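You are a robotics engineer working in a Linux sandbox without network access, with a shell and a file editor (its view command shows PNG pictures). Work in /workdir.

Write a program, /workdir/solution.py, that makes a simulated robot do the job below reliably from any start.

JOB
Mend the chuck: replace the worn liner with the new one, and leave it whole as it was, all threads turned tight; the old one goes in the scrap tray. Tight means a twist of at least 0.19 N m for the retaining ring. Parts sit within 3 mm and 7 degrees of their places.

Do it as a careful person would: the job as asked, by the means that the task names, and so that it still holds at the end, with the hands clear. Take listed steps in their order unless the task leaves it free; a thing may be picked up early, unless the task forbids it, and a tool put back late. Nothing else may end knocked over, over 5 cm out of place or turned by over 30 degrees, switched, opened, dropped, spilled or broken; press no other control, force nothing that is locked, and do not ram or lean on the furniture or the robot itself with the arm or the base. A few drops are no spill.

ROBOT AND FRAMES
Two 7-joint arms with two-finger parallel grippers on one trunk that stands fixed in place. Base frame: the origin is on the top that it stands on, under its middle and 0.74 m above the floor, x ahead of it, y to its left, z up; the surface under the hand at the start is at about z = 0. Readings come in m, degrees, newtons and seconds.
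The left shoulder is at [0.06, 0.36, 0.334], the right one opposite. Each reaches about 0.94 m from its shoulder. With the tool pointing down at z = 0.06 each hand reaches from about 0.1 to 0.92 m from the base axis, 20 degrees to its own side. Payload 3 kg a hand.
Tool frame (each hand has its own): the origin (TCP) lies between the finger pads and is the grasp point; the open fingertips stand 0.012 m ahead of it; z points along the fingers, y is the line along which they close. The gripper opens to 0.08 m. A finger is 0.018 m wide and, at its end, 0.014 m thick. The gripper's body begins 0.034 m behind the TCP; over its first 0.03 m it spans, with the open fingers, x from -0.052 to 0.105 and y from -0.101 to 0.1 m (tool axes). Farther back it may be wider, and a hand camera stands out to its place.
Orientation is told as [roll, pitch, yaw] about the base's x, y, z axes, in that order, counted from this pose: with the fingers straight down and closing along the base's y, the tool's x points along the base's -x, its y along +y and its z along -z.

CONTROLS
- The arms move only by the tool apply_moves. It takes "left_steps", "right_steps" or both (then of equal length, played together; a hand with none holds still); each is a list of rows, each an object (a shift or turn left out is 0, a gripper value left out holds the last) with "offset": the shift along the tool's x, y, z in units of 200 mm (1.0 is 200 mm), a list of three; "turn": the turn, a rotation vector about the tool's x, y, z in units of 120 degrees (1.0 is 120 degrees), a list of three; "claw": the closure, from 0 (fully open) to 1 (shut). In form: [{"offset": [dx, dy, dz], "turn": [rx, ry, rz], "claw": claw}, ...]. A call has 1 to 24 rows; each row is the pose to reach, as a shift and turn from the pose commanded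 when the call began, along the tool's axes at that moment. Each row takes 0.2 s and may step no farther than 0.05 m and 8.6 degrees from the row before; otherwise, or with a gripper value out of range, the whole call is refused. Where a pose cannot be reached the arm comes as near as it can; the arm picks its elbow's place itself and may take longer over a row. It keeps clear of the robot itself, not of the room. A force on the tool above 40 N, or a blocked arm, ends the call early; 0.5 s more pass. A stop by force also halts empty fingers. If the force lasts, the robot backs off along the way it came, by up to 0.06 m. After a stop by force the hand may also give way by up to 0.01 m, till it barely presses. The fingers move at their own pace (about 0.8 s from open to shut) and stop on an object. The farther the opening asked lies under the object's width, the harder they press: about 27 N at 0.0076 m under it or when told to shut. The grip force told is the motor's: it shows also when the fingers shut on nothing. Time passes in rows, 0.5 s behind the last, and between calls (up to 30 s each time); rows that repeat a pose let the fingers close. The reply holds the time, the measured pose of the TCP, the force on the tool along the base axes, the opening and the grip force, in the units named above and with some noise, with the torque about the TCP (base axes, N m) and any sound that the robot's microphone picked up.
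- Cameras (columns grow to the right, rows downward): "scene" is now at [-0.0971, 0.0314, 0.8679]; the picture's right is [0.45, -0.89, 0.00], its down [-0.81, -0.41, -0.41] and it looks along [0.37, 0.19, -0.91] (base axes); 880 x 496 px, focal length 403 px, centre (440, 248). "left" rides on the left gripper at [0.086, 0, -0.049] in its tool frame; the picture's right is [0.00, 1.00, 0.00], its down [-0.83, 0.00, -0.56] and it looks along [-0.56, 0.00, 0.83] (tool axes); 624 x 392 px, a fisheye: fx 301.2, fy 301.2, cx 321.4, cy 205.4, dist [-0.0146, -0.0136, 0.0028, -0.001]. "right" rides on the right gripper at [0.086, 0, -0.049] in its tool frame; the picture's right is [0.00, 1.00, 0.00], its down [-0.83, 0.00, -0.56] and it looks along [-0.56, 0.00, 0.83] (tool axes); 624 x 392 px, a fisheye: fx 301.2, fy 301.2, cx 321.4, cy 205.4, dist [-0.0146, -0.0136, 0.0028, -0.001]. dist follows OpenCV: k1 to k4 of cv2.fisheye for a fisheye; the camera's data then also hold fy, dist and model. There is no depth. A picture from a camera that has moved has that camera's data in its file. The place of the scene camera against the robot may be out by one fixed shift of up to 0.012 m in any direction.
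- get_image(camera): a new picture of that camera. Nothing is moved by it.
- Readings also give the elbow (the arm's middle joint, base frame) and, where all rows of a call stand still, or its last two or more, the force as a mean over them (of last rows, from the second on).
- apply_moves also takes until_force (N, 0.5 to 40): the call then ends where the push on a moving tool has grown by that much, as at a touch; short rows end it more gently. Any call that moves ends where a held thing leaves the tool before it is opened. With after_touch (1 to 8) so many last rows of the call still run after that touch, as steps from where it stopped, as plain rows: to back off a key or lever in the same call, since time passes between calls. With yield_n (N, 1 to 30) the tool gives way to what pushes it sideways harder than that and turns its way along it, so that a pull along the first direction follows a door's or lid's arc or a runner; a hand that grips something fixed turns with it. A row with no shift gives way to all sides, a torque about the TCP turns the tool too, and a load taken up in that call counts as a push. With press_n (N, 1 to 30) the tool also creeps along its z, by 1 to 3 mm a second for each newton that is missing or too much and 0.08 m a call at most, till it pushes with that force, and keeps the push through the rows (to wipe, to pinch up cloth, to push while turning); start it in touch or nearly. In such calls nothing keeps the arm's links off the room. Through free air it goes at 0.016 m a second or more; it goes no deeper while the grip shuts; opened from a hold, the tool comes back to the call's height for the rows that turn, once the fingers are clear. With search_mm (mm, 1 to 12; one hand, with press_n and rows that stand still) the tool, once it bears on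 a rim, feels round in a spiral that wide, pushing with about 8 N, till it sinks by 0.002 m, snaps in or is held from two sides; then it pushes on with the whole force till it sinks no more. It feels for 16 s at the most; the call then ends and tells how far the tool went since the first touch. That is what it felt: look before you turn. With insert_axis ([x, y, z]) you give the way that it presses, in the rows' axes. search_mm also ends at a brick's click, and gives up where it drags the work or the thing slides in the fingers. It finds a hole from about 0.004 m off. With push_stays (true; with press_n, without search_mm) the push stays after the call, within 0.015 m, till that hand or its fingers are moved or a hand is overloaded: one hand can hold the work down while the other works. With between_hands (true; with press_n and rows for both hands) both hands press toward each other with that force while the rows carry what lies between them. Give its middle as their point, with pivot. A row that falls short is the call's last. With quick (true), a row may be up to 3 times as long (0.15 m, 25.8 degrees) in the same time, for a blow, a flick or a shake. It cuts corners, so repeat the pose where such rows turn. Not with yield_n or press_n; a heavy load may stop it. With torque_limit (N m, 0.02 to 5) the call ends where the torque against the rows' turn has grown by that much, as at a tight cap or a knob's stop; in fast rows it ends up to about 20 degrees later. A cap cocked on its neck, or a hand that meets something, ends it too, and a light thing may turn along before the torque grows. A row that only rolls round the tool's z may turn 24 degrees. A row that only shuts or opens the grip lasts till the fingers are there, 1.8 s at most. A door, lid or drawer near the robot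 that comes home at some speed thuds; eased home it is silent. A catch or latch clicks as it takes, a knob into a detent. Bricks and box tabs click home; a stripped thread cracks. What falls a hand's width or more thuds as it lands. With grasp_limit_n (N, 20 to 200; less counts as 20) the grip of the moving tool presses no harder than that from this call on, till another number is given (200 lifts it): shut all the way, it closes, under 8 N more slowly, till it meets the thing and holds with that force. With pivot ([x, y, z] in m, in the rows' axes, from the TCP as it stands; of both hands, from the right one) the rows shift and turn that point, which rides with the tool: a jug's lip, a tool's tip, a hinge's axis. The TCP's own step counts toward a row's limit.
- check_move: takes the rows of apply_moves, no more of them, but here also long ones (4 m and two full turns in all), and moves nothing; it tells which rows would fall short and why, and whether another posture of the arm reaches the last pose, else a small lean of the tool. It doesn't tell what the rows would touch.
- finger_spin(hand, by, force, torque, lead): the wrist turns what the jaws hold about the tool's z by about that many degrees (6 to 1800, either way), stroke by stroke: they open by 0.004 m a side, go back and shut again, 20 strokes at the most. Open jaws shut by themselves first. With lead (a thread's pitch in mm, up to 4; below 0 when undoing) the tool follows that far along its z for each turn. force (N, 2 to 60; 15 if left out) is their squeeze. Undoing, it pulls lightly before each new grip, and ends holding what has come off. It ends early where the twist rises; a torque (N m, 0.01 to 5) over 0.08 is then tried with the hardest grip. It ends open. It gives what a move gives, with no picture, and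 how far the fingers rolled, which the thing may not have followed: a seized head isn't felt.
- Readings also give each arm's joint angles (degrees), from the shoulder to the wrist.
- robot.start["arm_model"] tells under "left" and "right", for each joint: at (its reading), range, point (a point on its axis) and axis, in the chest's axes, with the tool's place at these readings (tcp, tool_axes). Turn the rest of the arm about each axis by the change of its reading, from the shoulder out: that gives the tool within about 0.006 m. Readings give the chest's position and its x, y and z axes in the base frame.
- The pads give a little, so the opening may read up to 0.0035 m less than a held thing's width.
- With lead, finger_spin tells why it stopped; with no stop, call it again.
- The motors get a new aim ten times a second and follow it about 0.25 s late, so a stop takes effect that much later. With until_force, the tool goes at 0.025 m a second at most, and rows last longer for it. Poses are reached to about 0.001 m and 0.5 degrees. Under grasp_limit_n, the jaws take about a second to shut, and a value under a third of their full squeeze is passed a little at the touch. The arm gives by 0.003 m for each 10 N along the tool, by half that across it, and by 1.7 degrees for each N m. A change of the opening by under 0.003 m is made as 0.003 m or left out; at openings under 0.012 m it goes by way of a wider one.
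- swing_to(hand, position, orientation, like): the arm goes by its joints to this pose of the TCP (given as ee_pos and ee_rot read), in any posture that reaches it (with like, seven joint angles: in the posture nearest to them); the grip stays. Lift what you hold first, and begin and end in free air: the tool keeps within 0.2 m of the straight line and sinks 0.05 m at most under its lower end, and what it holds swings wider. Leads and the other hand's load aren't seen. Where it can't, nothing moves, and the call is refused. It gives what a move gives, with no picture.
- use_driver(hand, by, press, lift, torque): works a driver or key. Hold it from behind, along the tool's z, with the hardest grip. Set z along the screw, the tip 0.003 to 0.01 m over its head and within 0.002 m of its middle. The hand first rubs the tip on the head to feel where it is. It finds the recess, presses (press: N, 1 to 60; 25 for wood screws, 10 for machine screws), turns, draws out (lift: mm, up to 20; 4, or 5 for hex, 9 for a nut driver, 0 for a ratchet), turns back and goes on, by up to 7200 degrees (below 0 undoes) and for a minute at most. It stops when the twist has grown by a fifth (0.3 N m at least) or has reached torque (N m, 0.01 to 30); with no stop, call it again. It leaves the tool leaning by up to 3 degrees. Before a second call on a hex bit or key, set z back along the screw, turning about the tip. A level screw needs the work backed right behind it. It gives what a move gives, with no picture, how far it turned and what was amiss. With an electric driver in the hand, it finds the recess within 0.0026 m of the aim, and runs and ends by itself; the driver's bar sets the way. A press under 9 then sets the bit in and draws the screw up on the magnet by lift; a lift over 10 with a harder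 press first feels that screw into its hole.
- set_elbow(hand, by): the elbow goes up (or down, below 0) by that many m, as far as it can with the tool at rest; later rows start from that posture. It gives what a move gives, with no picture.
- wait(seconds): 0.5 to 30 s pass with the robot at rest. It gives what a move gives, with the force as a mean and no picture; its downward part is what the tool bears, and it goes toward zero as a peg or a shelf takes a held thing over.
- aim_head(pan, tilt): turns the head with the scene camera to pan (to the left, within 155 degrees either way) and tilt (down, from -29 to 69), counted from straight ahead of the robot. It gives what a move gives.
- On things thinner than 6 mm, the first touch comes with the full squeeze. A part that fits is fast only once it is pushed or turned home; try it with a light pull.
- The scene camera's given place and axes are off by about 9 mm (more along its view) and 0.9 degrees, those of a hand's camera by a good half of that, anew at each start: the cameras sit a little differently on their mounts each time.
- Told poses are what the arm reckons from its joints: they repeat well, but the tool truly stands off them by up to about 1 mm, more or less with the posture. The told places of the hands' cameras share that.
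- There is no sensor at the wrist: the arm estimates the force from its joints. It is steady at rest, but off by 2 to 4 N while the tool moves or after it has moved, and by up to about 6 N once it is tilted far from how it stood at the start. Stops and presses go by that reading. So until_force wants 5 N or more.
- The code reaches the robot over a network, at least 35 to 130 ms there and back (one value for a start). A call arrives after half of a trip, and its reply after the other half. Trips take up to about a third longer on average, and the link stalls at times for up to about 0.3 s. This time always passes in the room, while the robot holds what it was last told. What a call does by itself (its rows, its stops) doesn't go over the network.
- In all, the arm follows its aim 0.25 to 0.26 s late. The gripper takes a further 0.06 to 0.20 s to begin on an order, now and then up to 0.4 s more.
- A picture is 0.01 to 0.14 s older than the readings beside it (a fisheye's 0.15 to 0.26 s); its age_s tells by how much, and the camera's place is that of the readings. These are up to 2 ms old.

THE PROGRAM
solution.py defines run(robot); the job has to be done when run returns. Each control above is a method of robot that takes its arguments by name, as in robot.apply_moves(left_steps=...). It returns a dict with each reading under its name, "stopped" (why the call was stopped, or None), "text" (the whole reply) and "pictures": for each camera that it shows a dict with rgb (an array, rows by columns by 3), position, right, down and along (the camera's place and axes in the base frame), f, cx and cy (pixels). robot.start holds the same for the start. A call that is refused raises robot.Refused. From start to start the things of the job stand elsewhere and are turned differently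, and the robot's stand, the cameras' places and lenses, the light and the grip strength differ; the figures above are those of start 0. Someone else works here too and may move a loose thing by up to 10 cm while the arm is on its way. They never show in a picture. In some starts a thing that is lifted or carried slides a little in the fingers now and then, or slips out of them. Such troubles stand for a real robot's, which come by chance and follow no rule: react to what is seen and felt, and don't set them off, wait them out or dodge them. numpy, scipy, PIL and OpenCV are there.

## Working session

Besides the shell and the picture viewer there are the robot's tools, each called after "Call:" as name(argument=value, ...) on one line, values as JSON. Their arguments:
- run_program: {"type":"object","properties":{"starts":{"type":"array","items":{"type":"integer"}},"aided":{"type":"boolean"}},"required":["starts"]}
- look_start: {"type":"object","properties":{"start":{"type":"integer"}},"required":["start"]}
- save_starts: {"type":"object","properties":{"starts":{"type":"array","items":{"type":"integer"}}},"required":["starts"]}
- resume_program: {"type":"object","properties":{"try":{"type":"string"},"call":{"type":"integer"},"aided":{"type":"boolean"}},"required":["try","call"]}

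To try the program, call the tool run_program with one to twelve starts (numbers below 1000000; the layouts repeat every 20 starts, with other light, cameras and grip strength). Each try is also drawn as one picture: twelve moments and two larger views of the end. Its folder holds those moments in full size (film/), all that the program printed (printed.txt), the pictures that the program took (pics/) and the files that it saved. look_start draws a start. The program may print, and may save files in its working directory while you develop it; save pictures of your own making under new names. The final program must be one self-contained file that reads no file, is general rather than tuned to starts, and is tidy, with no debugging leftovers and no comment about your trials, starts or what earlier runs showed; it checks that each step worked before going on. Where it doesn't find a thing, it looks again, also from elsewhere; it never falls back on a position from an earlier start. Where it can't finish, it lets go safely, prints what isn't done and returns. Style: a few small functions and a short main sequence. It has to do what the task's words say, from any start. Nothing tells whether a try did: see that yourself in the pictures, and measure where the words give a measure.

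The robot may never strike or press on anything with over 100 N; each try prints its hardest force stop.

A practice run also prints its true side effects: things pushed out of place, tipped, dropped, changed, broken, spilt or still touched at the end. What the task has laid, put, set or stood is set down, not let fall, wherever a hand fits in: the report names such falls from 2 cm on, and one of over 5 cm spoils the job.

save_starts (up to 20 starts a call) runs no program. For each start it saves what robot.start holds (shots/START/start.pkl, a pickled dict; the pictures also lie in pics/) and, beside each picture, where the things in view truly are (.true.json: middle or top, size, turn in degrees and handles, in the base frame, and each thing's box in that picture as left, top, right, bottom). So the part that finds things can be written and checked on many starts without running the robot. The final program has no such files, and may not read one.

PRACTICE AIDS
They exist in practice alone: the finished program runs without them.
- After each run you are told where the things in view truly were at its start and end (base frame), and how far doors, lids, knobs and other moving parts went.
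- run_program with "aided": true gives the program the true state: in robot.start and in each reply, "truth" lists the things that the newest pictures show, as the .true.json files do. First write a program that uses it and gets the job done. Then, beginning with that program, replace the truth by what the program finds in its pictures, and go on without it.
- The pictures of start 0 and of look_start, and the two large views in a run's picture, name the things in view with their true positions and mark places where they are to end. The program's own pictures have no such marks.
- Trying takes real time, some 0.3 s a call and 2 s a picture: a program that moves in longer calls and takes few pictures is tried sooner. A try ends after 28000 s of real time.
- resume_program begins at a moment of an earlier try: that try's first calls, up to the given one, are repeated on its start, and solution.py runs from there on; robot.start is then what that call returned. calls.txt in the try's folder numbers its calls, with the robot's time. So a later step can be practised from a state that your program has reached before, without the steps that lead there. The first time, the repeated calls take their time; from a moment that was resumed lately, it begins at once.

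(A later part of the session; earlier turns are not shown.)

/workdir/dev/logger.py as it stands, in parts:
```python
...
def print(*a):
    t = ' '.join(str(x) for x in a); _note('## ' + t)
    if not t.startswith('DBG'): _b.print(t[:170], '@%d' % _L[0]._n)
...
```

```bash
cd /workdir && cat dev/p3_hand.py dev/p4_bench.py dev/p5_job.py
```

```text
class Hand:
    """One arm. aim is the pose last commanded, load the part held with its pose in the tool's frame."""

    def __init__(self, robot, side):
        self.robot, self.side = robot, side
        self.sign = 1 if side == "right" else -1
        self.shoulder = np.array(robot.start["arm_model"][side]["point"][0])
        self.mount, self.chuck, self.load, self.parked = np.zeros(6), None, None, False
        self.read(robot.start, anew=True)

    def read(self, reply, anew=False):
        self.p = np.array(reply[self.side + "_ee_pos"])
        self.R = turn("xyz", reply[self.side + "_ee_rot"]) @ DOWN
        self.opening = reply[self.side + "_opening"]
        stopped = reply["stopped"] or ("out of reach" if "out of reach" in reply["text"] else "")
        if stopped or anew:
            self.aim = self.p, self.R
        if self.load and (self.opening < 0.012 or "left the tool" in stopped):
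            part, self.load = self.load[0], None
            part.p = at(self.p, part.half[2])
            raise Trouble(f"the {part.name} slipped out of the fingers")
        return stopped

    def send(self, rows, **options):
        return self.read(self.robot.apply_moves(**{self.side + "_steps": rows}, **options), "press_n" in options)

    def view(self):
        return View(self.robot.get_image(camera=self.side)["pictures"][self.side], self.mount)

    def room(self, *places):
        """The arm works badly when it is folded up near its own shoulder."""
        return min(apart(place, self.shoulder) for place in places)

    def easy_yaw(self, p):
        """The yaw at which the wrist is in the middle of its range."""
        x, y = (p - self.shoulder)[:2]
        return np.degrees(np.arctan2(y, x)) + 45 * self.sign

    def handy(self, p, yaws):
        """Those yaws that the wrist can take at p, the nearest first."""
        easy = self.easy_yaw(p)
        now = wrap(yaw_of(self.R) - self.easy_yaw(self.p))
        offsets = [offset for offset in wrap(np.array(yaws) - easy) if abs(offset) < 150]
        return [easy + offset for offset in sorted(offsets, key=lambda o: abs(o - now) + 0.6 * abs(o))]

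    def shape(self, opening, loaded=False):
        """Points of fingers, body, camera and wrist in the tool's frame."""
        inner = opening / 2
        finger = np.vstack([block((-0.009, 0.009), (inner, inner + 0.014), (-0.012, 0.012)),
                            block((-0.012, 0.012), (inner, inner + 0.028), (-0.037, -0.012))])
        points = [finger, finger * [1, -1, 1], block((-0.026, 0.026), (-0.102, 0.102), (-0.06, -0.034)),
                  block((-0.053, 0.108), (-0.017, 0.017), (-0.087, -0.046)),
                  prism(24, (0.045, -0.1), (0.06, -0.18), (0.06, -0.25))]
        return np.vstack(points + ([self.load_corners()] if loaded and self.load else []))

    def load_corners(self):
        part, offset, axes = self.load
        return offset + part.corners @ axes.T

    def line(self, start, goal, step=0.03):
        """Poses from start to goal, rolling the way round that the wrist allows."""
        yaw0, yaw1 = (self.easy_yaw(p) + wrap(yaw_of(R) - self.easy_yaw(p)) for p, R in (start, goal))
        lean = turn("z", -yaw0) @ start[1]
        change = Rotation.from_matrix(lean.T @ turn("z", -yaw1) @ goal[1]).as_rotvec()
        angle = abs(yaw1 - yaw0) + np.degrees(np.linalg.norm(change))
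        count = int(max(np.linalg.norm(goal[0] - start[0]) / step, angle / 8)) + 1
        return [(start[0] + (goal[0] - start[0]) * t,
                 turn("z", yaw0 + (yaw1 - yaw0) * t) @ lean @ Rotation.from_rotvec(change * t).as_matrix())
                for t in np.arange(1, count + 1) / count]

    def rows(self, poses):
        p0, R0 = self.aim
        rows, last = [], np.zeros(3)
        for p, R in poses:
            short = Rotation.from_matrix(R0.T @ R).as_rotvec(degrees=True)
            long = short * (1 - 360 / max(np.linalg.norm(short), 1e-6))
            last = min(short, long, key=lambda way: np.linalg.norm(way - last))
            rows.append({"offset": list(R0.T @ (p - p0) / 0.2), "turn": list(last / 120)})
        return rows

    def reaches(self, poses):
        rows = self.rows(poses)[::-1][::len(poses) // 24 + 1][::-1]
        return "fall short" not in " ".join(self.robot.check_move(**{self.side + "_steps": rows}))

    def follow(self, poses, **options):
        for k in range(0, len(poses), 20):
            rows = self.rows(poses[k:k + 20])
            self.aim = poses[k:k + 20][-1]
            stopped = self.send(rows, **options)
            if stopped:
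                return stopped
        return ""

    def go(self, poses):
        stopped = self.follow(poses)
        if stopped:
            raise Trouble(f"the {self.side} hand was held up: {stopped}")

    def move(self, p, R):
        self.go(self.line(self.aim, (p, R)))

    def settle(self):
        """Take up most of what the arm stands off its aim."""
        p, R = self.aim
        self.aim = p + 0.7 * (self.p - p), R
        self.move(p, R)

    def slide(self, z, force):
        """Go straight up or down to z, or until something resists. Tells the height reached."""
        p, R = self.aim
        if "row's line" in self.follow(self.line(self.aim, (at(p, z), R), 0.003), until_force=force):
            self.aim = at(p, self.p[2]), R
        return self.p[2]

    def undo(self, degrees):
        """Roll anticlockwise, rising with the thread."""
        rise = PITCH * degrees / 360
        self.aim = self.aim[0] + rise * UP, turn("z", degrees) @ self.aim[1]
        return self.send([{"offset": [0, 0, -rise * t / 0.2], "turn": [0, 0, -degrees * t / 120]}
                          for t in np.arange(1, 13) / 12])

    def jaws(self, opening):
        self.load = None
        self.send([{"claw": 1 - opening / 0.08}])

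    def grip(self, part):
        self.jaws(0)
        if not 0.015 < self.opening < part.span:
            raise Trouble(f"the fingers missed the {part.name}")
        self.load = part, self.R.T @ (part.p - self.p) * [1, 0, 1], self.R.T @ part.R

    def release(self):
        part, offset, axes = self.load
        part.p, part.R = self.p + self.R @ offset, self.R @ axes
        self.jaws(part.span)

    def park(self):
        """Rise clear of the bench and wait high up, ahead of the shoulder."""
        if not self.parked:
            self.move(at(self.aim[0], 0.5), self.aim[1])
            self.move(self.shoulder + [0.42, 0, 0.52], tool(0))
            self.parked = True


class Bench:
    """What stands where, and the ways of looking at, fetching and setting down things."""

    def __init__(self, robot):
        self.robot = robot
        self.hands = Hand(robot, "left"), Hand(robot, "right")
        liner = prism(6, (0.0196, -0.013), (0.0196, 0.013))
        self.ring = Thing("ring", "gold", prism(32, (0.028, -0.0145), (0.028, 0.013), (0.0265, 0.0145)))
        self.new, self.worn = Thing("new liner", "red", liner), Thing("worn liner", "brown", liner)
        self.tray = Thing("scrap tray", "yellow", prism(4, (1.31, -1), (1.414, 1)) * TRAY_HALF)
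        self.things = self.ring, self.new, self.worn, self.tray
        self.chuck = self.leaflet = self.socket_yaw = None
        self.scene_shift = np.zeros(3)

    def on_chuck(self, part):
        return apart(part.p, self.chuck) < 0.02

    def in_tray(self, p, margin=0.0):
        return (np.abs((p - self.tray.p) @ self.tray.R)[..., :2] < TRAY_HALF[:2] - margin).all(-1)

    def behind_leaflet(self, p, margin=0.0):
        behind, along, _ = ((p - self.leaflet[0]) @ self.leaflet[1]).T
        return np.where(np.abs(along) < LEAFLET_HALF + margin, behind + margin, -1)

    def ground(self, points, margin, but=None):
        """Height of whatever stands under these points, all grown sideways by the margin."""
        tops = [np.clip(LEAFLET_SLOPE * self.behind_leaflet(points, margin + 0.005), 0, LEAFLET_TOP)]
        tops += [height * (apart(points, self.chuck) < radius + margin) for radius, height in CHUCK_STEPS]
        for thing in self.things:
            if thing is self.tray and thing.p is not None:
                inside = self.in_tray(points, TRAY_WALL + margin)
                tops.append(np.where(inside, TRAY_FLOOR, 2 * TRAY_HALF[2] * self.in_tray(points, -margin)))
            elif thing is not but and thing.p is not None:
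                outline = thing.outline()
                tops.append(outline[:, 2].max() * (apart(points, thing.p) < apart(outline, thing.p).max() + margin))
        return np.max(tops, 0)

    def lowest(self, p, R, shape, margin, but=None, floor=0.0):
        """The least height over p at which a tool of this shape and with these axes is above everything."""
        points = shape @ R.T
        return np.max(np.maximum(self.ground(p + points, margin, but), floor) - points[:, 2])

    def clear_height(self, hand, p, R):
        shape, held = hand.shape(hand.opening, loaded=True), hand.load and hand.load[0]
        return self.lowest(p, R, shape, 0.015, held, floor=0.03) + 0.011

    def route(self, hand, p, R):
        """A way to (p, R) that passes just over what is in between, so that nothing could fall far."""
        track = [hand.aim] + hand.line((at(hand.aim[0], 0), hand.aim[1]), (at(p, 0), R), 0.018)
        heights = maximum_filter1d([self.clear_height(hand, *pose) for pose in track], 3)
        stops = [(at(q, max(z, min(p[2], hand.aim[0][2]))), axes) for (q, axes), z in zip(track, heights)]
        stops = [hand.aim, *stops, (p, R)]
        return [pose for a, b in zip(stops, stops[1:]) for pose in hand.line(a, b)]

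    def travel(self, hand, p, R):
        hand.go(self.route(hand, at(p, max(p[2], self.clear_height(hand, p, R))), R))

    def best_hand(self, *places):
        return max(self.hands, key=lambda hand: hand.room(*places))

    def use(self, hand):
        """Bring this hand over the bench, and the other one out of its way."""
        for other in self.hands:
            if other is not hand:
                other.park()
        if hand.parked:
            hand.parked = False
            over = at(self.chuck + [0.03, 0.05 * hand.sign, 0], 0.33)
            hand.move(over, tool(hand.easy_yaw(over)))
        return hand

    def overview(self, pan=0):
        """Place things roughly with the scene camera."""
        for hand in self.hands:
            hand.park()
        self.robot.aim_head(pan=pan, tilt=66)
        view = View(self.robot.get_image(camera="scene")["pictures"]["scene"])
        if self.chuck is None:
            self.leaflet = find_leaflet(view)
        for thing in self.things if self.chuck is not None else (self.ring, self.new, self.tray):
            z = RING_SEAT if self.chuck is None and thing is self.ring else thing.half[2]
            for p, edge in view.spot(thing, z):
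                if self.on_bench(p + self.scene_shift):
                    thing.p = p + self.scene_shift
                    thing.R = self.poses(view, thing, p, edge)[0][2] if thing is self.tray else np.eye(3)

    def on_bench(self, p):
        return 0.0 < p[0] < 0.7 and abs(p[1]) < 0.55 and self.behind_leaflet(p) < 0.005

    def poses(self, view, thing, p, edge, chuck=None):
        """Fit the ways in which the thing may rest at p, or on the chuck. Gives (score, p, R), the best first."""
        yaws = {self.ring: [0], self.tray: [0, 45, 90, 135]}.get(thing, [0, 30])
        floor = TRAY_FLOOR * (thing is not self.tray and self.tray.p is not None and self.in_tray(p))
        starts, leeway, sunk = [(at(p, floor + thing.half[2]), turn("z", yaw)) for yaw in yaws], ON_BENCH, -1
        if chuck is not None:
            starts, leeway = [(at(chuck, p[2]), R) for _, R in starts], ON_CHUCK
            sunk = -1 if thing is self.ring else CHUCK_STEPS[0][1]
        elif thing is not self.tray:
            starts += [(at(p, floor + thing.half[0]), turn("yz", [90, yaw])) for yaw in (0, 45, 90, 135)]
        fits = [fit([(view, edge)], thing.corners, *start, leeway, sunk)[:3] for start in starts]
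        fits.sort(key=lambda result: -result[0])
        if fits[0][0] < 0.4 and thing is not self.tray:
            score, p, R, _ = fit([(view, edge)], thing.corners, *fits[0][1:], ASKEW, sunk)
            fits.append((score - 0.15, p, R))
        return sorted(fits, key=lambda result: -result[0])

    def look(self, hand, thing, view):
        """Find the thing in a picture of this hand's camera. Tells how far off it was, or None."""
        fits = [self.poses(view, thing, p, edge)[0] for p, edge in view.spot(thing, thing.half[2], most=1.6)
                if self.on_bench(p)]
        if thing is not self.tray:
            fits += [self.poses(view, thing, p, edge, hand.chuck)[0] for p, edge in view.spot(thing, 0.082)
                     if apart(p, hand.chuck) < 0.025]
        score, p, R = max(fits, key=lambda result: result[0], default=(0, None, None))
        if score < 0.33:
            return None
        if flange_side(view, p, R) < 0 if thing is self.ring else R[2, 2] < 0:
            R = R @ turn("x", 180)
        moved = 1.0 if thing.p is None else np.linalg.norm(p - thing.p)
        thing.p, thing.R = p, R
        return moved

    def glance(self, hand):
        """Follow the loose things around the hand. Tells whether one has been moved."""
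        view = hand.view()
        loose = [thing for thing in self.things if thing.p is None
                 or not self.on_chuck(thing) and not (hand.load and thing is hand.load[0])]
        return max([self.look(hand, thing, view) or 0 for thing in loose], default=0) > 0.012

    def hover(self, hand, place, twist=0):
        """Bring the camera over a place, or as near to it as the arm can. Tells whether it got there."""
        z = 0.15 if apart(place, self.chuck) < 0.02 else 0.12
        for share in (0, 0.3, 0.6, 1):
            p = at(place + share * (self.chuck - place), z)
            R = tool(hand.easy_yaw(p) + twist)
            route = self.route(hand, at(p, max(z, self.clear_height(hand, p, R))), R)
            if hand.room(p) > 0.27 and hand.reaches(route):
                hand.go(route)
                return True
        return False

    def locate(self, thing, *goals):
        """Find the thing afresh: where it was, then where the scene camera shows it, then all round the chuck."""
        around = [self.chuck + [dx, dy, 0] for dx, dy in ((-0.1, -0.15), (0.05, -0.2), (0.05, 0.2), (-0.1, 0.15))]
        for place, twist in [(None, 0), (None, 130), (None, -130)] + [(p, t) for p in around for t in (-90, 90)]:
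            if twist == -130:
                self.overview()
            place = thing.p if place is None else place
            if place is not None:
                hand = self.use(self.best_hand(place, *goals))
                if self.hover(hand, place, twist) and self.look(hand, thing, hand.view()) is not None:
                    return
        raise Trouble(f"the {thing.name} is nowhere to be seen")

    def survey(self, hand, part, calibrate=False):
        """Measure a part on the chuck from three sides."""
        sightings = []
        for twist in (-110, 0, 110):
            if self.hover(hand, self.chuck, twist):
                view = hand.view()
                seen = [(apart(p, self.chuck), edge) for p, edge in view.spot(part, part.p[2])]
                sightings += [(view, edge) for off, edge in sorted(seen, key=lambda s: s[0])[:1] if off < 0.05]
        if len(sightings) < 2:
            raise Trouble(f"the {part.name} is not to be seen on the chuck")
        leeway = [0.02, 0.02, 1e-6 if calibrate else 0.01, 1e-6, 1e-6, 1]
        sunk = -1 if part is self.ring else CHUCK_STEPS[0][1]
        start = at(self.chuck, part.p[2])
        score, p, R, mount = max((fit(sightings, part.corners, start, turn("z", yaw), leeway, sunk, calibrate)
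                                  for yaw in (0, 30)), key=lambda result: result[0])
        if score < 0.28:
            raise Trouble(f"the {part.name} does not sit straight on the chuck")
        part.p, part.R = p, R
        if calibrate:
            hand.mount, hand.chuck = mount, at(p, 0)

    def grasp_for(self, hand, part, ways):
        """The first of these (yaws, tilt, tip) at which the hand has room round the part, and can reach it."""
        lift = 0.010 if part is not self.ring and part.lean() < 30 else 0.003
        tried = set()
        for margin in (0.015, 0.008, 0.003):
            for yaws, tilt, tip in ways:
                for yaw in hand.handy(part.p, yaws):
                    R = tool(yaw, tilt)
                    z = max(part.p[2] + lift, self.lowest(part.p, R, hand.shape(part.span), margin, part) + 0.0025)
                    if z < part.p[2] + lift + 0.008 and (yaw, tilt) not in tried:
                        tried.add((yaw, tilt))
                        if hand.reaches(self.route(hand, at(part.p, z), R)):
                            return at(part.p, z), R, tilt + tip
        return None

    def plan(self, part, goal, upright):
        """Hand and grasp, and the tilt to set the part down with, or None if it can go straight to the goal."""
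        lean = part.lean()
        if 30 < lean < 150:
            yaws = np.degrees(np.arctan2(part.R[1, 2], part.R[0, 2])) + np.array([180, 0])
        else:
            yaws = np.arange(0, 360, 15) if part is self.ring else yaw_of(part.R) + np.arange(30, 390, 60)
        hand = self.use(self.best_hand(part.p, goal))
        if (lean < 5 or not upright) and hand.room(part.p, goal) > 0.3:
            grasp = self.grasp_for(hand, part, [(yaws, 0, 0)])
            if grasp:
                return hand, *grasp[:2], None
        tip = min(lean - 25, 85)
        if lean < 30 or not upright:
            ways = [(yaws, tilt, 0) for tilt in (0, -15, 15, -28, 30, 45)]
        else:
            ways = [(yaws if lean > 150 else yaws[:1], -25, tip), (yaws if lean > 150 else yaws[1:], tip - 25, -tip)]
        for hand in sorted(self.hands, key=lambda hand: -hand.room(part.p)):
            grasp = self.grasp_for(self.use(hand), part, ways)
            if grasp:
                return hand, *grasp
        raise Trouble(f"neither hand can get at the {part.name}")

    def fetch(self, part, goal, upright=True):
        """Pick the part up for the goal. If it has tumbled or stands awkwardly, stand it on a better spot first."""
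        for _ in range(12):
            hand, p, R, tilt = self.plan(part, goal, upright)
            hand.jaws(part.span)
            before = part.p, part.R
            self.travel(hand, p + 0.055 * UP, R)
            hand.settle()
            moved = 0 if part is self.worn and self.on_chuck(part) else self.look(hand, part, hand.view())
            if moved is None:
                self.locate(part, goal)
            elif moved < 0.005 and abs(part.R[:, 2] @ before[1][:, 2]) > 0.97:
                self.pick(hand, part, p + part.p - before[0], R)
                if tilt is None:
                    return hand
                self.put(hand, lambda: self.free_spots(hand), tilt)
                self.locate(part, goal)
        raise Trouble(f"the {part.name} will not come to rest where it can be taken")

    def pick(self, hand, part, p, R):
        if part is not self.ring and part.lean() < 5:
            R = turn("z", (yaw_of(part.R) - yaw_of(R)) % 60 - 30) @ R
        hand.move(at(p, hand.aim[0][2]), R)
        if hand.slide(p[2], 9) > p[2] + 0.003:
            raise Trouble(f"the fingers met something on their way to the {part.name}")
        hand.grip(part)
        if hand.slide(p[2] + 0.02, 15) < p[2] + 0.012:
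            raise Trouble(f"the {part.name} is stuck")

    def free_spots(self, hand):
        """Open places on the mat: near, roomy, and handy for this hand and the one that works the chuck."""
        grid = block((0.16, 0.46), (-0.26, 0.26), (0, 0), step=0.025)[::2]
        cramped = sum(self.ground(grid, margin, hand.load[0]) > 0 for margin in (0.05, 0.06, 0.07))
        folded = sum(np.maximum(0, least - apart(grid, arm.shoulder)) for arm, least in
                     ((hand, 0.42), (self.best_hand(self.chuck), 0.42), (self.hands[0], 0.3), (self.hands[1], 0.3)))
        cost = apart(grid, hand.p) + 0.04 * cramped + 3 * folded
        return [spot for spot in grid[np.argsort(cost)] if self.ground(spot, 0.042, hand.load[0]) == 0][:25]

    def landing(self, hand, spots, tilt):
        part, offset, _ = hand.load
        for margin in (0.015, 0.005):
            for spot in spots:
                for yaw in hand.handy(spot, np.arange(0, 360, 30)):
                    R = tool(yaw, tilt)
                    p = at(spot - R @ offset, spot[2] - (hand.load_corners() @ R[2]).min())
                    if self.lowest(p, R, hand.shape(part.span), margin, part) < p[2] - 0.002 \
                            and hand.reaches(self.route(hand, p, R)):
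                        return p, R
        raise Trouble(f"there is no place to set the {part.name} down")

    def put(self, hand, spots, tilt=0):
        """Set the load down by touch on the first of spots() that is, on a last look, still right."""
        for _ in range(4):
            p, R = self.landing(hand, spots(), tilt)
            self.travel(hand, p, R)
            if not self.glance(hand):
                break
        if hand.slide(p[2] - 0.004, 5) > p[2] + 0.012 and hand.slide(p[2] - 0.004, 7) > p[2] + 0.012:
            raise Trouble(f"something is under the {hand.load[0].name}")
        hand.release()

    def seat(self, hand, yaws, entered):
        """Lower the load onto the chuck and feel for the way in, until its middle is below entered."""
        part, offset, _ = hand.load
        R = tool(hand.handy(self.chuck, yaws)[0])
        self.travel(hand, hand.chuck - R @ offset, R)
        hand.settle()
        depth = entered + offset[2]
        if hand.slide(depth - 0.012, 5) > depth:
            hand.send([{}] * 2, press_n=6, search_mm=3)
        if hand.p[2] > depth + 0.002:
            raise Trouble(f"the {part.name} does not go onto the chuck")
        hand.release()

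    def let_go(self):
        """Set down whatever is held, and open the fingers."""
        for hand in self.hands:
            if hand.load and self.attempt(hand.slide, hand.p[2] + 0.02, 12) and hand.load:
                self.attempt(self.put, hand, lambda: self.free_spots(hand))
            if hand.load:
                self.attempt(hand.slide, 0.015, 5)
            if not hand.parked:
                hand.jaws(0.078)

    def attempt(self, step, *arguments):
        try:
            step(*arguments)
        except (Trouble, self.robot.Refused) as why:
            print(f"{step.__name__}: {why}")
            return False
        return True


def survey_bench(bench):
    """Find everything with the scene camera, then measure the chuck and each hand's camera on the ring."""
    for pan in (0, 20, -20):
        if bench.chuck is None and bench.attempt(bench.overview, pan) and bench.ring.p is not None:
            bench.chuck = at(bench.ring.p, 0)
    if bench.chuck is None:
        raise Trouble("the chuck is not in sight")
    for hand in sorted(bench.hands, key=lambda hand: hand.room(bench.chuck)):
        if hand.chuck is None:
            bench.survey(bench.use(hand), bench.ring, calibrate=True)
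            shift = hand.chuck - bench.chuck
            for thing in (bench.new, bench.tray):
                thing.p = None if thing.p is None else thing.p + shift
            bench.leaflet = bench.leaflet[0] + shift, bench.leaflet[1]
            bench.chuck, bench.scene_shift = hand.chuck, bench.scene_shift + shift
    bench.worn.p = at(bench.chuck, LINER_SEAT)
    bench.ring_height = bench.ring.p[2]


def take_ring_off(bench):
    """Unscrew the ring by half turns until a light pull lifts it, and stand it on the mat."""
    ring = bench.ring
    bench.locate(ring, bench.chuck)
    if not bench.on_chuck(ring):
        return
    hand = bench.use(bench.best_hand(bench.chuck))
    ring.p = at(hand.chuck, np.clip(ring.p[2], RING_SEAT, RING_UNSCREWED))
    start = tool(hand.easy_yaw(bench.chuck) - 90)
    hand.jaws(ring.span)
    bench.travel(hand, ring.p, start)
    hand.settle()
    for _ in range(12):
        hand.move(ring.p + 0.003 * UP, start)
        hand.grip(ring)
        hand.undo(180)
        z = hand.p[2]
        if hand.slide(z + 0.025, 10) > z + 0.012:
            bench.put(hand, lambda: bench.free_spots(hand))
            return
        hand.slide(z, 5)
        hand.release()
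        ring.p = at(hand.chuck, min(ring.p[2], RING_UNSCREWED))
    raise Trouble("the ring does not come off")


def scrap_worn_liner(bench):
    """Note how the hexagon lies in the socket, then move the worn liner to the tray."""
    worn, tray = bench.worn, bench.tray
    if bench.socket_yaw is None:
        bench.survey(bench.use(bench.best_hand(bench.chuck)), worn)
        bench.socket_yaw = yaw_of(worn.R)
    else:
        bench.locate(worn)
    if tray.p is None or bench.in_tray(worn.p):
        bench.locate(tray)
    if not bench.in_tray(worn.p, TRAY_WALL):
        hand = bench.fetch(worn, tray.p, upright=False)
        bench.put(hand, lambda: [at(tray.p, TRAY_FLOOR)])
        bench.locate(worn, bench.chuck)
        bench.glance(hand)
    if not bench.in_tray(worn.p, TRAY_WALL):
        raise Trouble("the worn liner lies outside the tray")


def fit_new_liner(bench):
    new = bench.new
    bench.locate(new, bench.chuck)
    if not (bench.on_chuck(new) and new.p[2] < LINER_SEAT + 0.004):
        hand = bench.fetch(new, bench.chuck)
        bench.seat(hand, bench.socket_yaw + np.arange(30, 390, 60), LINER_SEAT + 0.008)
    bench.survey(bench.use(bench.best_hand(bench.chuck)), new)
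    if new.p[2] > LINER_SEAT + 0.002:
        raise Trouble("the new liner is not down in its socket")


def screw_ring_on(bench):
    ring = bench.ring
    bench.locate(ring, bench.chuck)
    if not (bench.on_chuck(ring) and ring.p[2] < RING_UNSCREWED + 0.003):
        hand = bench.fetch(ring, bench.chuck)
        bench.seat(hand, [hand.easy_yaw(bench.chuck)], RING_UNSCREWED + 0.003)
    hand = bench.use(bench.best_hand(bench.chuck))
    hand.jaws(ring.span)
    hand.move(at(hand.chuck, hand.aim[0][2]), tool(hand.easy_yaw(bench.chuck)))
    hand.move(at(hand.chuck, min(ring.p[2], RING_UNSCREWED) + 0.003), hand.aim[1])
    tight = 0
    for _ in range(5):
        reply = bench.robot.finger_spin(hand=hand.side, by=1300, lead=PITCH * 1000, torque=TWIST, force=25)
        tight = tight + 1 if "twist" in hand.read(reply, anew=True) else 0
        if tight == 2:
            break
    hand.jaws(ring.span)
    ring.p = at(hand.chuck, RING_SEAT)
    bench.survey(hand, ring)
    if tight < 2 or ring.p[2] > RING_SEAT + 0.0015:
        raise Trouble("the ring is not down and tight")


def run(robot):
    bench = Bench(robot)
    steps = [survey_bench, take_ring_off, scrap_worn_liner, fit_new_liner, screw_ring_on]
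    failures = 0
    while steps and failures < 6:
        if bench.attempt(steps[0], bench):
            steps, failures = steps[1:], 0
        else:
            failures += 1
            bench.attempt(bench.let_go)
    for hand in bench.hands:
        bench.attempt(hand.park)
    print("not done: " + ", ".join(step.__name__ for step in steps) if steps else "the chuck is mended")
```

```bash
cd /workdir && cat dev/logger.py dev/sum.py build.sh && ls runs | tail -30 && ls runs/024_start1 && head -c 3000 runs/024_start1/calls.txt
```

```text
# ---- dev logger
import pickle as _pk, json as _js
_run = run
class _Log:
    def __init__(s, robot):
        s._r = robot; s._f = open('log.txt', 'w'); s.start = robot.start; s.Refused = robot.Refused; s._n = 0; s._k = 0; s._last = robot.start
    def __getattr__(s, name):
        f = getattr(s._r, name)
        def call(**kw):
            r = f(**kw); s._n += 1
            side = 'left' if ('left_steps' in kw or kw.get('hand') == 'left') else 'right'
            rows = kw.get(side + '_steps'); o = {k: v for k, v in kw.items() if not k.endswith('_steps')}
            line = '%d %s %s %s' % (s._n, name[:5], side[0], o or '')
            if rows: line += ' n%d d%s w%s %s' % (len(rows), np.round(np.array(rows[-1].get('offset', [0] * 3)) * 200, 1), np.round(np.array(rows[-1].get('turn', [0] * 3)) * 120), 'claw %.2f' % rows[-1]['claw'] if 'claw' in rows[-1] else '')
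            if side + '_ee_pos' in r:
                s._last = r
                line += ' | t%.0f %s %s op %.4f F%s q%s' % (r['t'], r[side + '_ee_pos'], r[side + '_ee_rot'], r[side + '_opening'], np.round(r[side + '_ft_force']).astype(int), np.round(r[side + '_joint angles']).astype(int))
            if name == 'get_image':
                s._k += 1
                pic = dict(r['pictures'][kw['camera']])
                _pk.dump(dict(pic=pic, cam=kw['camera'], truth=r.get('truth'), last={k: v for k, v in s._last.items() if k not in ('pictures', 'text', 'truth')}), open('shot%03d.pkl' % s._n, 'wb'))
                if r.get('truth'): line += ' ' + ' '.join('%s%s y%s t%s' % (x['name'][:3], x['centre'], x['yaw'], x['tilt']) for x in r['truth'] if x['name'] in ('new liner', 'worn liner', 'retaining ring'))
            else:
                line += ' ' + ' / '.join(l.replace('the force on the tool', 'F').replace('stopped in row', 'STOP').split('; the commanded')[0][:130] for l in r['text'].split('\n') if not l.startswith(('left_', 'right_', 'chest', 'head', 't:')) and 'joints allow' not in l and 'stops so far' not in l)
            s._f.write(line + '\n'); s._f.flush()
            return r
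        return call
def run(robot):
    _run(_Log(robot))
import builtins as _b
_look, _survey, _attempt = Bench.look, Bench.survey, Bench.attempt
_L = []
def _note(t): _L[0]._f.write(t + '\n')
def print(*a):
    t = ' '.join(str(x) for x in a); _note('## ' + t)
    if not t.startswith('DBG'): _b.print(t[:170], '@%d' % _L[0]._n)
def _desc(t): return '%s %s yaw%.1f lean%.0f' % (t.name, np.round(t.p, 4), yaw_of(t.R), t.lean())
def _lk(s, hand, thing, view):
    m = _look(s, hand, thing, view); _note('   LOOK ' + (thing.name + ' none' if m is None else _desc(thing) + ' moved %.1f' % (m * 1000))); return m
def _sv(s, hand, part, calibrate=False):
    _survey(s, hand, part, calibrate); _note('   SURVEY ' + _desc(part))
Bench.look, Bench.survey = _lk, _sv
def run(robot):
    _L.append(_Log(robot)); _run(_L[0])
import sys,glob,re,numpy as np
for d in sorted(glob.glob('runs/'+sys.argv[1]),key=lambda d:int(d.split('start')[1])):
    L=open(d+'/log.txt').read().split('\n'); T={}; errs=[]; sv=[]; spin=[]; hard=[]; fl=[]; srch=[]; nchk=0
    for l in L:
        if ' get_i ' in l:
            T={m[0]:(np.array(eval(m[1])),float(m[2])) for m in re.findall(r'(new|wor|ret)(\[[^\]]*\]) y(\S+) t',l)}
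        m=re.match(r'\s+(LOOK|SURVEY) (ring|new|worn)[a-z ]* \[([^\]]*)\] yaw(\S+)',l)
        if m:
            k={'ring':'ret','new':'new','worn':'wor'}[m[2]]
            if k in T:
                e=(np.array([float(x) for x in m[3].split()])-T[k][0])*1000
                if m[1]=='SURVEY': sv.append('%s%.1f/%.1f'%(m[2][0],np.hypot(*e[:2]),e[2])+('' if k=='ret' else '/%.1f°'%((float(m[4])-T[k][1]+30)%60-30)))
                else: errs.append('%s%.0f'%(m[2][0],np.linalg.norm(e)))
        if ' finge ' in l: spin.append(re.search(r'rolled: (\S+)',l)[1]+('T' if 'twist' in l else '?'))
        if 'passed its limit' in l or 'blocked' in l or 'out of reach' in l and 'apply' in l: hard.append(l.split()[0]+('F' if 'passed' in l else 'R'))
        if 'DBG flange' in l: fl.append(l.split()[3])
        if 'search_mm' in l: srch.append(l.split()[0]+('s' if 'sank' in l else '-'))
        nchk+=' check ' in l
    print(d.split('_')[1],'spin',*spin,'| hard',*hard,'| search',*srch,'| flange',*fl,'| chk',nchk)
    if errs: print('    look',*errs,'| survey',*sv)
#!/bin/bash
cd /workdir; cat dev/p1_base.py dev/p2_vision.py dev/p3_hand.py dev/p4_bench.py dev/p5_job.py "$@" > solution.py; python3 -m py_compile solution.py && wc -l solution.py
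017_start5
017_start7
017_start8
018_start17
018_start7
019_start0
019_start2
019_start4
019_start5
020_start4
021_start4
021_start5
022_start21
022_start25
022_start27
022_start30
022_start32
022_start33
022_start37
022_start39
023_start2
023_start4
024_start0
024_start1
024_start10
024_start13
024_start17
024_start19
024_start5
024_start7
calls.txt
film
film.png
log.txt
pics
printed.txt
shot006.pkl
shot011.pkl
shot014.pkl
shot017.pkl
shot025.pkl
shot028.pkl
shot031.pkl
shot034.pkl
shot079.pkl
shot085.pkl
shot088.pkl
shot091.pkl
solution.py
1 1.6 s apply_moves
2 4.2 s apply_moves
3 6.5 s apply_moves
4 8.0 s apply_moves
5 9.3 s aim_head
6 9.4 s get_image
7 13.7 s apply_moves
8 13.9 s check_move
9 18.5 s apply_moves
10 19.6 s apply_moves
11 19.7 s get_image
12 19.9 s check_move
13 23.8 s apply_moves
14 23.9 s get_image
15 24.1 s check_move
16 28.0 s apply_moves
17 28.1 s get_image
18 31.4 s apply_moves
19 36.1 s apply_moves
20 38.3 s apply_moves
21 42.8 s apply_moves
22 42.9 s check_move
23 47.6 s apply_moves
24 48.6 s apply_moves
25 48.8 s get_image
26 49.0 s check_move
27 52.8 s apply_moves
28 53.0 s get_image
29 53.2 s check_move
30 57.0 s apply_moves
31 57.1 s get_image
32 57.5 s check_move
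33 61.4 s apply_moves
34 61.5 s get_image
35 62.7 s apply_moves
36 66.3 s apply_moves
37 67.2 s apply_moves
38 68.2 s apply_moves
39 70.0 s apply_moves
40 73.0 s apply_moves
41 74.2 s apply_moves
42 75.0 s apply_moves
43 76.7 s apply_moves
44 81.3 s apply_moves
45 82.6 s apply_moves
46 84.5 s apply_moves
47 87.6 s apply_moves
48 88.8 s apply_moves
49 89.7 s apply_moves
50 90.7 s apply_moves
51 95.4 s apply_moves
52 96.6 s apply_moves
53 98.4 s apply_moves
54 101.4 s apply_moves
55 102.6 s apply_moves
56 103.4 s apply_moves
57 104.5 s apply_moves
58 109.1 s apply_moves
59 110.4 s apply_moves
60 111.9 s apply_moves
61 115.0 s apply_moves
62 116.1 s apply_moves
63 117.0 s apply_moves
64 118.2 s apply_moves
65 122.9 s apply_moves
66 124.1 s apply_moves
67 125.9 s apply_moves
68 128.9 s apply_moves
69 130.2 s apply_moves
70 131.2 s apply_moves
71 132.2 s apply_moves
72 136.9 s apply_moves
73 138.1 s apply_moves
74 139.9 s apply_moves
75 142.9 s apply_moves
76 145.4 s apply_moves
77 145.6 s check_move
78 148.4 s apply_moves
79 148.6 s get_image
80 152.7 s apply_moves
81 153.8 s apply_moves
82 154.0 s check_move
83 158.6 s apply_moves
84 162.2 s apply_moves
85 162.3 s get_image
86 162.5 s check_move
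87 166.4 s apply_moves
88 166.5 s get_image
89 166.7 s check_move
90 170.5 s apply_moves
91 170.7 s get_image
92 173.9 s apply_moves
93 179.9 s apply_moves
94 180.6 s apply_moves
95 180.8 s check_move
96 182.9 s apply_moves
97 183.7 s apply_moves
98 183.9 s check_move
99 185.5 s apply_moves
100 186.4 s apply_moves
101 186.6 s check_move
102 189.2 s apply_moves
103 190.0 s apply_moves
104 190.2 s check_move
105 192.8 s apply_moves
106 193.7 s apply_moves
107 193.9 s check_move
108 196.1 s apply_moves
109 196.9 s apply_moves
110 197.9 s apply_moves
111 198.8 s apply_moves
```

```bash
cd /workdir && ls shots | head -40; python3 - <<'E'
import pickle,glob,json
s=pickle.load(open('shots/0/start.pkl','rb'))
print(s.keys())
print(json.dumps(s['arm_model'],default=str)[:3000])
E
```

```text
0
1
10
11
12
13
14
15
16
17
18
19
2
3
4
5
6
7
8
9
dict_keys(['stopped', 'text', 't', 'left_ee_pos', 'left_ee_rot', 'left_ft_force', 'left_torque', 'left_opening', 'left_grip_force', 'left_joint angles', 'left_elbow', 'right_ee_pos', 'right_ee_rot', 'right_ft_force', 'right_torque', 'right_opening', 'right_grip_force', 'right_joint angles', 'right_elbow', 'chest position', 'chest axes', 'head pan, tilt', 'pictures', 'arm_model'])
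{"left": {"at": [-21.43, -27.82, -2.16, 141.48, -1.12, 66.29, -22.88], "range": [[-164.0, 164.0], [-99.0, 99.0], [-164.0, 164.0], [6.0, 174.0], [-164.0, 164.0], [-33.0, 179.0], [-209.0, 119.0]], "point": [[0.06, 0.36, 0.0], [0.06, 0.36, 0.0], [-0.0773, 0.3061, 0.2795], [-0.0105, 0.3357, 0.318], [0.3433, 0.4868, 0.2393], [0.3433, 0.4868, 0.2393], [0.4245, 0.5211, 0.1324]], "axis": [[0.0, 0.0, -1.0], [-0.3653, 0.9309, 0.0], [0.4344, 0.1705, -0.8844], [-0.3961, 0.9181, -0.0176], [-0.8437, -0.3563, 0.4016], [-0.3889, 0.9213, 0.0003], [-0.0005, -0.0005, 1.0]], "slides": [false, false, false, false, false, false, false], "tcp": [0.4245, 0.5211, 0.0324], "tool_axes": [[-1.0, -0.0001, -0.0005], [-0.0001, 1.0, 0.0005], [0.0005, 0.0005, -1.0]]}, "right": {"at": [35.44, 0.9, 5.02, 113.78, -0.09, 65.34, 40.53], "range": [[-164.0, 164.0], [-99.0, 99.0], [-164.0, 164.0], [6.0, 174.0], [-164.0, 164.0], [-33.0, 179.0], [-209.0, 119.0]], "point": [[0.06, -0.36, 0.0], [0.06, -0.36, 0.0], [0.064, -0.3571, 0.316], [0.1268, -0.3036, 0.3147], [0.4184, -0.0547, 0.2294], [0.4184, -0.0547, 0.2294], [0.4853, 0.0024, 0.1223]], "axis": [[0.0, 0.0, 1.0], [-0.5798, 0.8147, 0.0], [0.0128, 0.0091, 0.9999], [-0.6489, 0.7609, 0.0014], [0.691, 0.5901, -0.4175], [-0.6494, 0.7605, 0.0], [-0.0002, -0.0001, -1.0]], "slides": [false, false, false, false, false, false, false], "tcp": [0.4853, 0.0024, 0.0223], "tool_axes": [[-1.0, 0.0007, 0.0002], [0.0007, 1.0, -0.0001], [-0.0002, -0.0001, -1.0]]}}
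```

```bash
cd /workdir && python3 - <<'E'
import re,glob
for d in ['024_start1','024_start0','024_start7']:
    print(d)
    for l in open('runs/'+d+'/log.txt'):
        m=re.match(r'(\d+) (\w+) ([lr]) .*\| t\S+ (\[[^\]]*\]) (\[[^\]]*\]) op \S+ F\[[^\]]*\] q(\[[^\]]*\])',l)
        if m and m[2]!='get_i' and (d=='024_start1' and (int(m[1])<40 or 74<int(m[1])<97)): print(m[1],m[2],m[3],m[4],m[5],re.sub(r'\s+',' ',m[6]))
E
```

```text
024_start1
1 apply l [0.6666, 0.14, 0.4993] [0.0, 0.0, 0.0] [15 18 7 70 -2 92 21]
2 apply l [0.4795, 0.3601, 0.5193] [-0.1, -0.1, 0.0] [ 5 -24 -4 116 -1 88 1]
3 apply r [0.3945, -0.3306, 0.4994] [0.0, 0.0, 0.1] [ 2 -40 2 130 1 89 3]
4 apply r [0.4809, -0.36, 0.5201] [0.0, 0.1, 0.1] [ 1 -24 0 116 0 88 0]
5 aim_h r [0.4804, -0.36, 0.52] [0.0, 0.0, 0.1] [ 1 -24 0 116 0 88 0]
7 apply r [0.2164, 0.0031, 0.3296] [0.1, -0.1, 111.7] [ 45 -28 20 146 11 61 -54]
9 apply r [0.1885, -0.0429, 0.1496] [-0.1, -0.2, 10.4] [ 35 -17 38 166 21 29 43]
10 apply r [0.1873, -0.047, 0.1497] [-0.1, -0.2, 2.9] [ 34 -18 40 166 23 29 49]
13 apply r [0.1863, -0.0469, 0.1496] [0.1, -0.1, 112.9] [ 52 -15 19 167 11 28 -52]
16 apply r [0.1862, -0.0466, 0.1496] [0.1, 0.0, -136.9] [ 68 -14 0 167 0 27 -155]
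18 apply r [0.1861, -0.0476, 0.5004] [0.1, 0.1, -137.0] [ 69 -39 0 130 0 89 -155]
19 apply r [0.3964, -0.271, 0.5139] [-0.1, -0.2, 63.5] [ 15 -37 0 127 0 90 -49]
20 apply r [0.4804, -0.3601, 0.5195] [-0.2, 0.1, -0.3] [ -2 -24 2 116 1 88 0]
21 apply l [0.2093, -0.0904, 0.3299] [0.0, 0.4, -116.7] [ 47 -13 24 132 6 60 -50]
23 apply l [0.1814, -0.0434, 0.1491] [-0.3, 0.0, 139.2] [ 42 -2 32 152 1 29 -148]
24 apply l [0.1796, -0.0409, 0.1499] [-0.3, 0.0, 131.5] [ 42 -2 32 153 2 29 -156]
27 apply l [0.1794, -0.0398, 0.1498] [0.1, 0.0, -118.4] [ 38 -2 36 153 3 29 -47]
30 apply l [0.1793, -0.04, 0.1497] [0.2, 0.1, -8.3] [ 34 -2 40 153 3 29 63]
33 apply l [0.1798, -0.0407, 0.1499] [-0.2, 0.1, -118.6] [ 38 -2 35 153 3 29 -47]
35 apply l [0.1798, -0.0406, 0.1497] [-0.3, 0.1, -118.5] [ 38 -2 36 153 3 29 -47]
36 apply l [0.1801, -0.0403, 0.1132] [-0.2, 0.1, 151.5] [ 28 6 43 153 -11 23 -127]
37 apply l [0.1801, -0.0402, 0.1142] [-0.2, 0.1, 151.5] [ 28 6 44 153 -11 23 -127]
38 apply l [0.1792, -0.0401, 0.0794] [-0.2, 0.0, 151.5] [ 35 13 34 152 -24 19 -118]
39 apply l [0.1793, -0.0399, 0.0795] [-0.2, 0.1, 151.5] [ 35 13 34 152 -24 19 -118]
75 apply l [0.1801, -0.0399, 0.0859] [0.1, -0.1, -27.4] [ 54 10 18 152 -10 18 53]
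76 apply l [0.1805, -0.0403, 0.1115] [0.1, -0.1, -27.8] [ 52 5 20 153 -5 22 49]
78 apply l [0.2766, -0.1362, 0.0596] [-0.3, -0.1, 0.5] [ 58 27 8 128 -8 25 73]
80 apply l [0.2764, -0.1363, 0.0179] [-0.3, -0.1, 0.5] [ 59 33 6 127 -9 20 74]
81 apply l [0.2764, -0.1363, 0.018] [-0.3, -0.1, 0.5] [ 59 33 6 127 -9 20 74]
83 apply l [0.2199, -0.08, 0.1081] [0.5, -0.1, -133.6] [ 26 15 41 143 -23 26 -47]
84 apply l [0.1803, -0.0398, 0.1488] [0.1, 0.4, 132.2] [ -28 11 98 153 -21 30 -139]
87 apply l [0.18, -0.0405, 0.1493] [0.3, 0.1, -117.8] [-41 4 113 153 -9 29 -38]
90 apply l [0.1806, -0.04, 0.149] [-0.1, -0.2, -7.8] [-50 4 122 153 -6 29 70]
92 apply l [0.179, -0.0393, 0.4999] [-0.1, -0.1, -7.9] [-60 33 146 119 -18 88 82]
93 apply l [0.4763, 0.3572, 0.5229] [-0.1, -0.3, 0.3] [-90 60 132 112 -44 110 43]
94 apply l [0.4759, 0.3575, 0.5214] [-0.4, -0.3, 0.5] [-87 63 132 112 -46 112 46]
96 apply l [0.4757, 0.3569, 0.5201] [-0.5, -0.3, 0.5] [-87 63 132 112 -46 112 45]
024_start0
024_start7
```

```bash
cd /workdir && cat > solution.py <<'E'
import numpy as np
def run(robot):
    s=robot.start
    def show(r,tag):
        print(tag,r['t'],r['left_ee_pos'],r['left_ee_rot'],r['left_joint angles'],r['left_elbow'],r['stopped'], r['text'].split('\n')[0][:200])
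    r=robot.wait(seconds=0.5); show(r,'0')
    q=r['left_joint angles']; p=np.array(r['left_ee_pos'])
    like=[q[0]+q[2],0,0,q[3],0,q[5],q[6]]
    r=robot.swing_to(hand='left',position=list(p+[0,0,0.06]),orientation=r['left_ee_rot'],like=like); show(r,'1')
    print(r['text'][:600])
    r=robot.apply_moves(left_steps=[{'offset':[0,0,-0.2*k]} for k in range(1,5)]); show(r,'2')
    r=robot.swing_to(hand='left',position=[0.48,0.36,0.52],orientation=[0,0,0],like=[0,-24,0,116,0,88,0]); show(r,'3')
    r=robot.swing_to(hand='left',position=[0.21,-0.09,0.33],orientation=[0,0,-117],like=[70,-10,0,130,0,60,-45]); show(r,'4')
E
```

```text
(no output)
```

Call:
resume_program(try="024_start1", call=91)

```text
start 1: the program ran to its end; ended at 183 s after 5 calls; force stops 0; side effects: none; picture: runs/025_start1/film.png
truly, at the start (base frame, m): new liner middle [0.231, -0.244, 0.013], turned 7.0 degrees; retaining ring middle [0.18, -0.04, 0.077], turned -90.0 degrees; worn liner middle [0.18, -0.04, 0.073], turned -90.0 degrees; scrap tray top [0.177, 0.135, 0.004], turned -61.0 degrees; serviced bin middle [0.482, -0.58, 0.038], turned -92.0 degrees; leaflet middle [0.448, 0.053, 0.133], turned -91.0 degrees
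truly, at the end (base frame, m): new liner middle [0.231, -0.244, 0.013], turned 7.0 degrees; retaining ring middle [0.277, -0.136, 0.015], turned -59.0 degrees; worn liner middle [0.18, -0.04, 0.073], turned -90.0 degrees; scrap tray top [0.177, 0.135, 0.004], turned -61.0 degrees; leaflet middle [0.448, 0.053, 0.133], turned -91.0 degrees; scrap tray middle [0.177, 0.135, 0.014], turned -61.0 degrees
0 171.8 [0.1803, -0.0398, 0.1489] [-0.1, -0.2, -7.9] [-49.7, 3.5, 121.9, 153.1, -6.5, 28.8, 70.0] [0.0981, 0.296, 0.652] None t: 171.8
1 176.2 [0.1801, -0.0398, 0.2089] [-0.1, -0.1, -8.1] [71.5, -10.9, 1.8, 151.4, 0.5, 39.2, 64.8] [0.064, 0.339, 0.66] None t: 176.2
t: 176.2
left_ee_pos: [0.1801, -0.0398, 0.2089]
left_ee_rot: [-0.1, -0.1, -8.1]
left_ft_force: [0.4, 0.7, 0.1]
left_torque: [-0.09, 0.02, 0.08]
left_opening: 0.0754
left_grip_force: 0.2
left_joint angles: [71.5, -10.9, 1.8, 151.4, 0.5, 39.2, 64.8]
left_elbow: [0.064, 0.339, 0.66]
right_ee_pos: [0.48, -0.3597, 0.5195]
right_ee_rot: [-0.2, 0.0, -0.1]
right_ft_force: [1.4, 1.4, 0.2]
right_torque: [-0.3, 0.29, 0.17]
right_opening: 0.0799
right_grip_force: 0.0
right_joint angles: [-2.2, -24.2, 1.8, 116.0, 0.5, 88.2, -0.5]
right_elbow: [0.0059, -0.355, 0.6561]
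chest position: [-0.0, 0.0001, 0.3339]

2 177.6 [0.1796, -0.0386, 0.3689] [-0.2, -0.3, -8.0] [71.8, -24.8, 1.4, 138.6, 0.4, 65.8, 64.9] [0.0402, 0.4141, 0.656] None t: 177.6
3 180.5 [0.4803, 0.3602, 0.5206] [0.0, -0.1, -0.2] [0.0, -24.2, 0.0, 115.8, 0.0, 88.3, -0.3] [0.0062, 0.3602, 0.6561] None t: 180.5
4 183.3 [0.2098, -0.0894, 0.3298] [-0.1, 0.0, -117.0] [69.1, -12.3, 2.3, 132.7, 0.6, 59.6, -45.9] [0.062, 0.346, 0.6599] None t: 183.3
```

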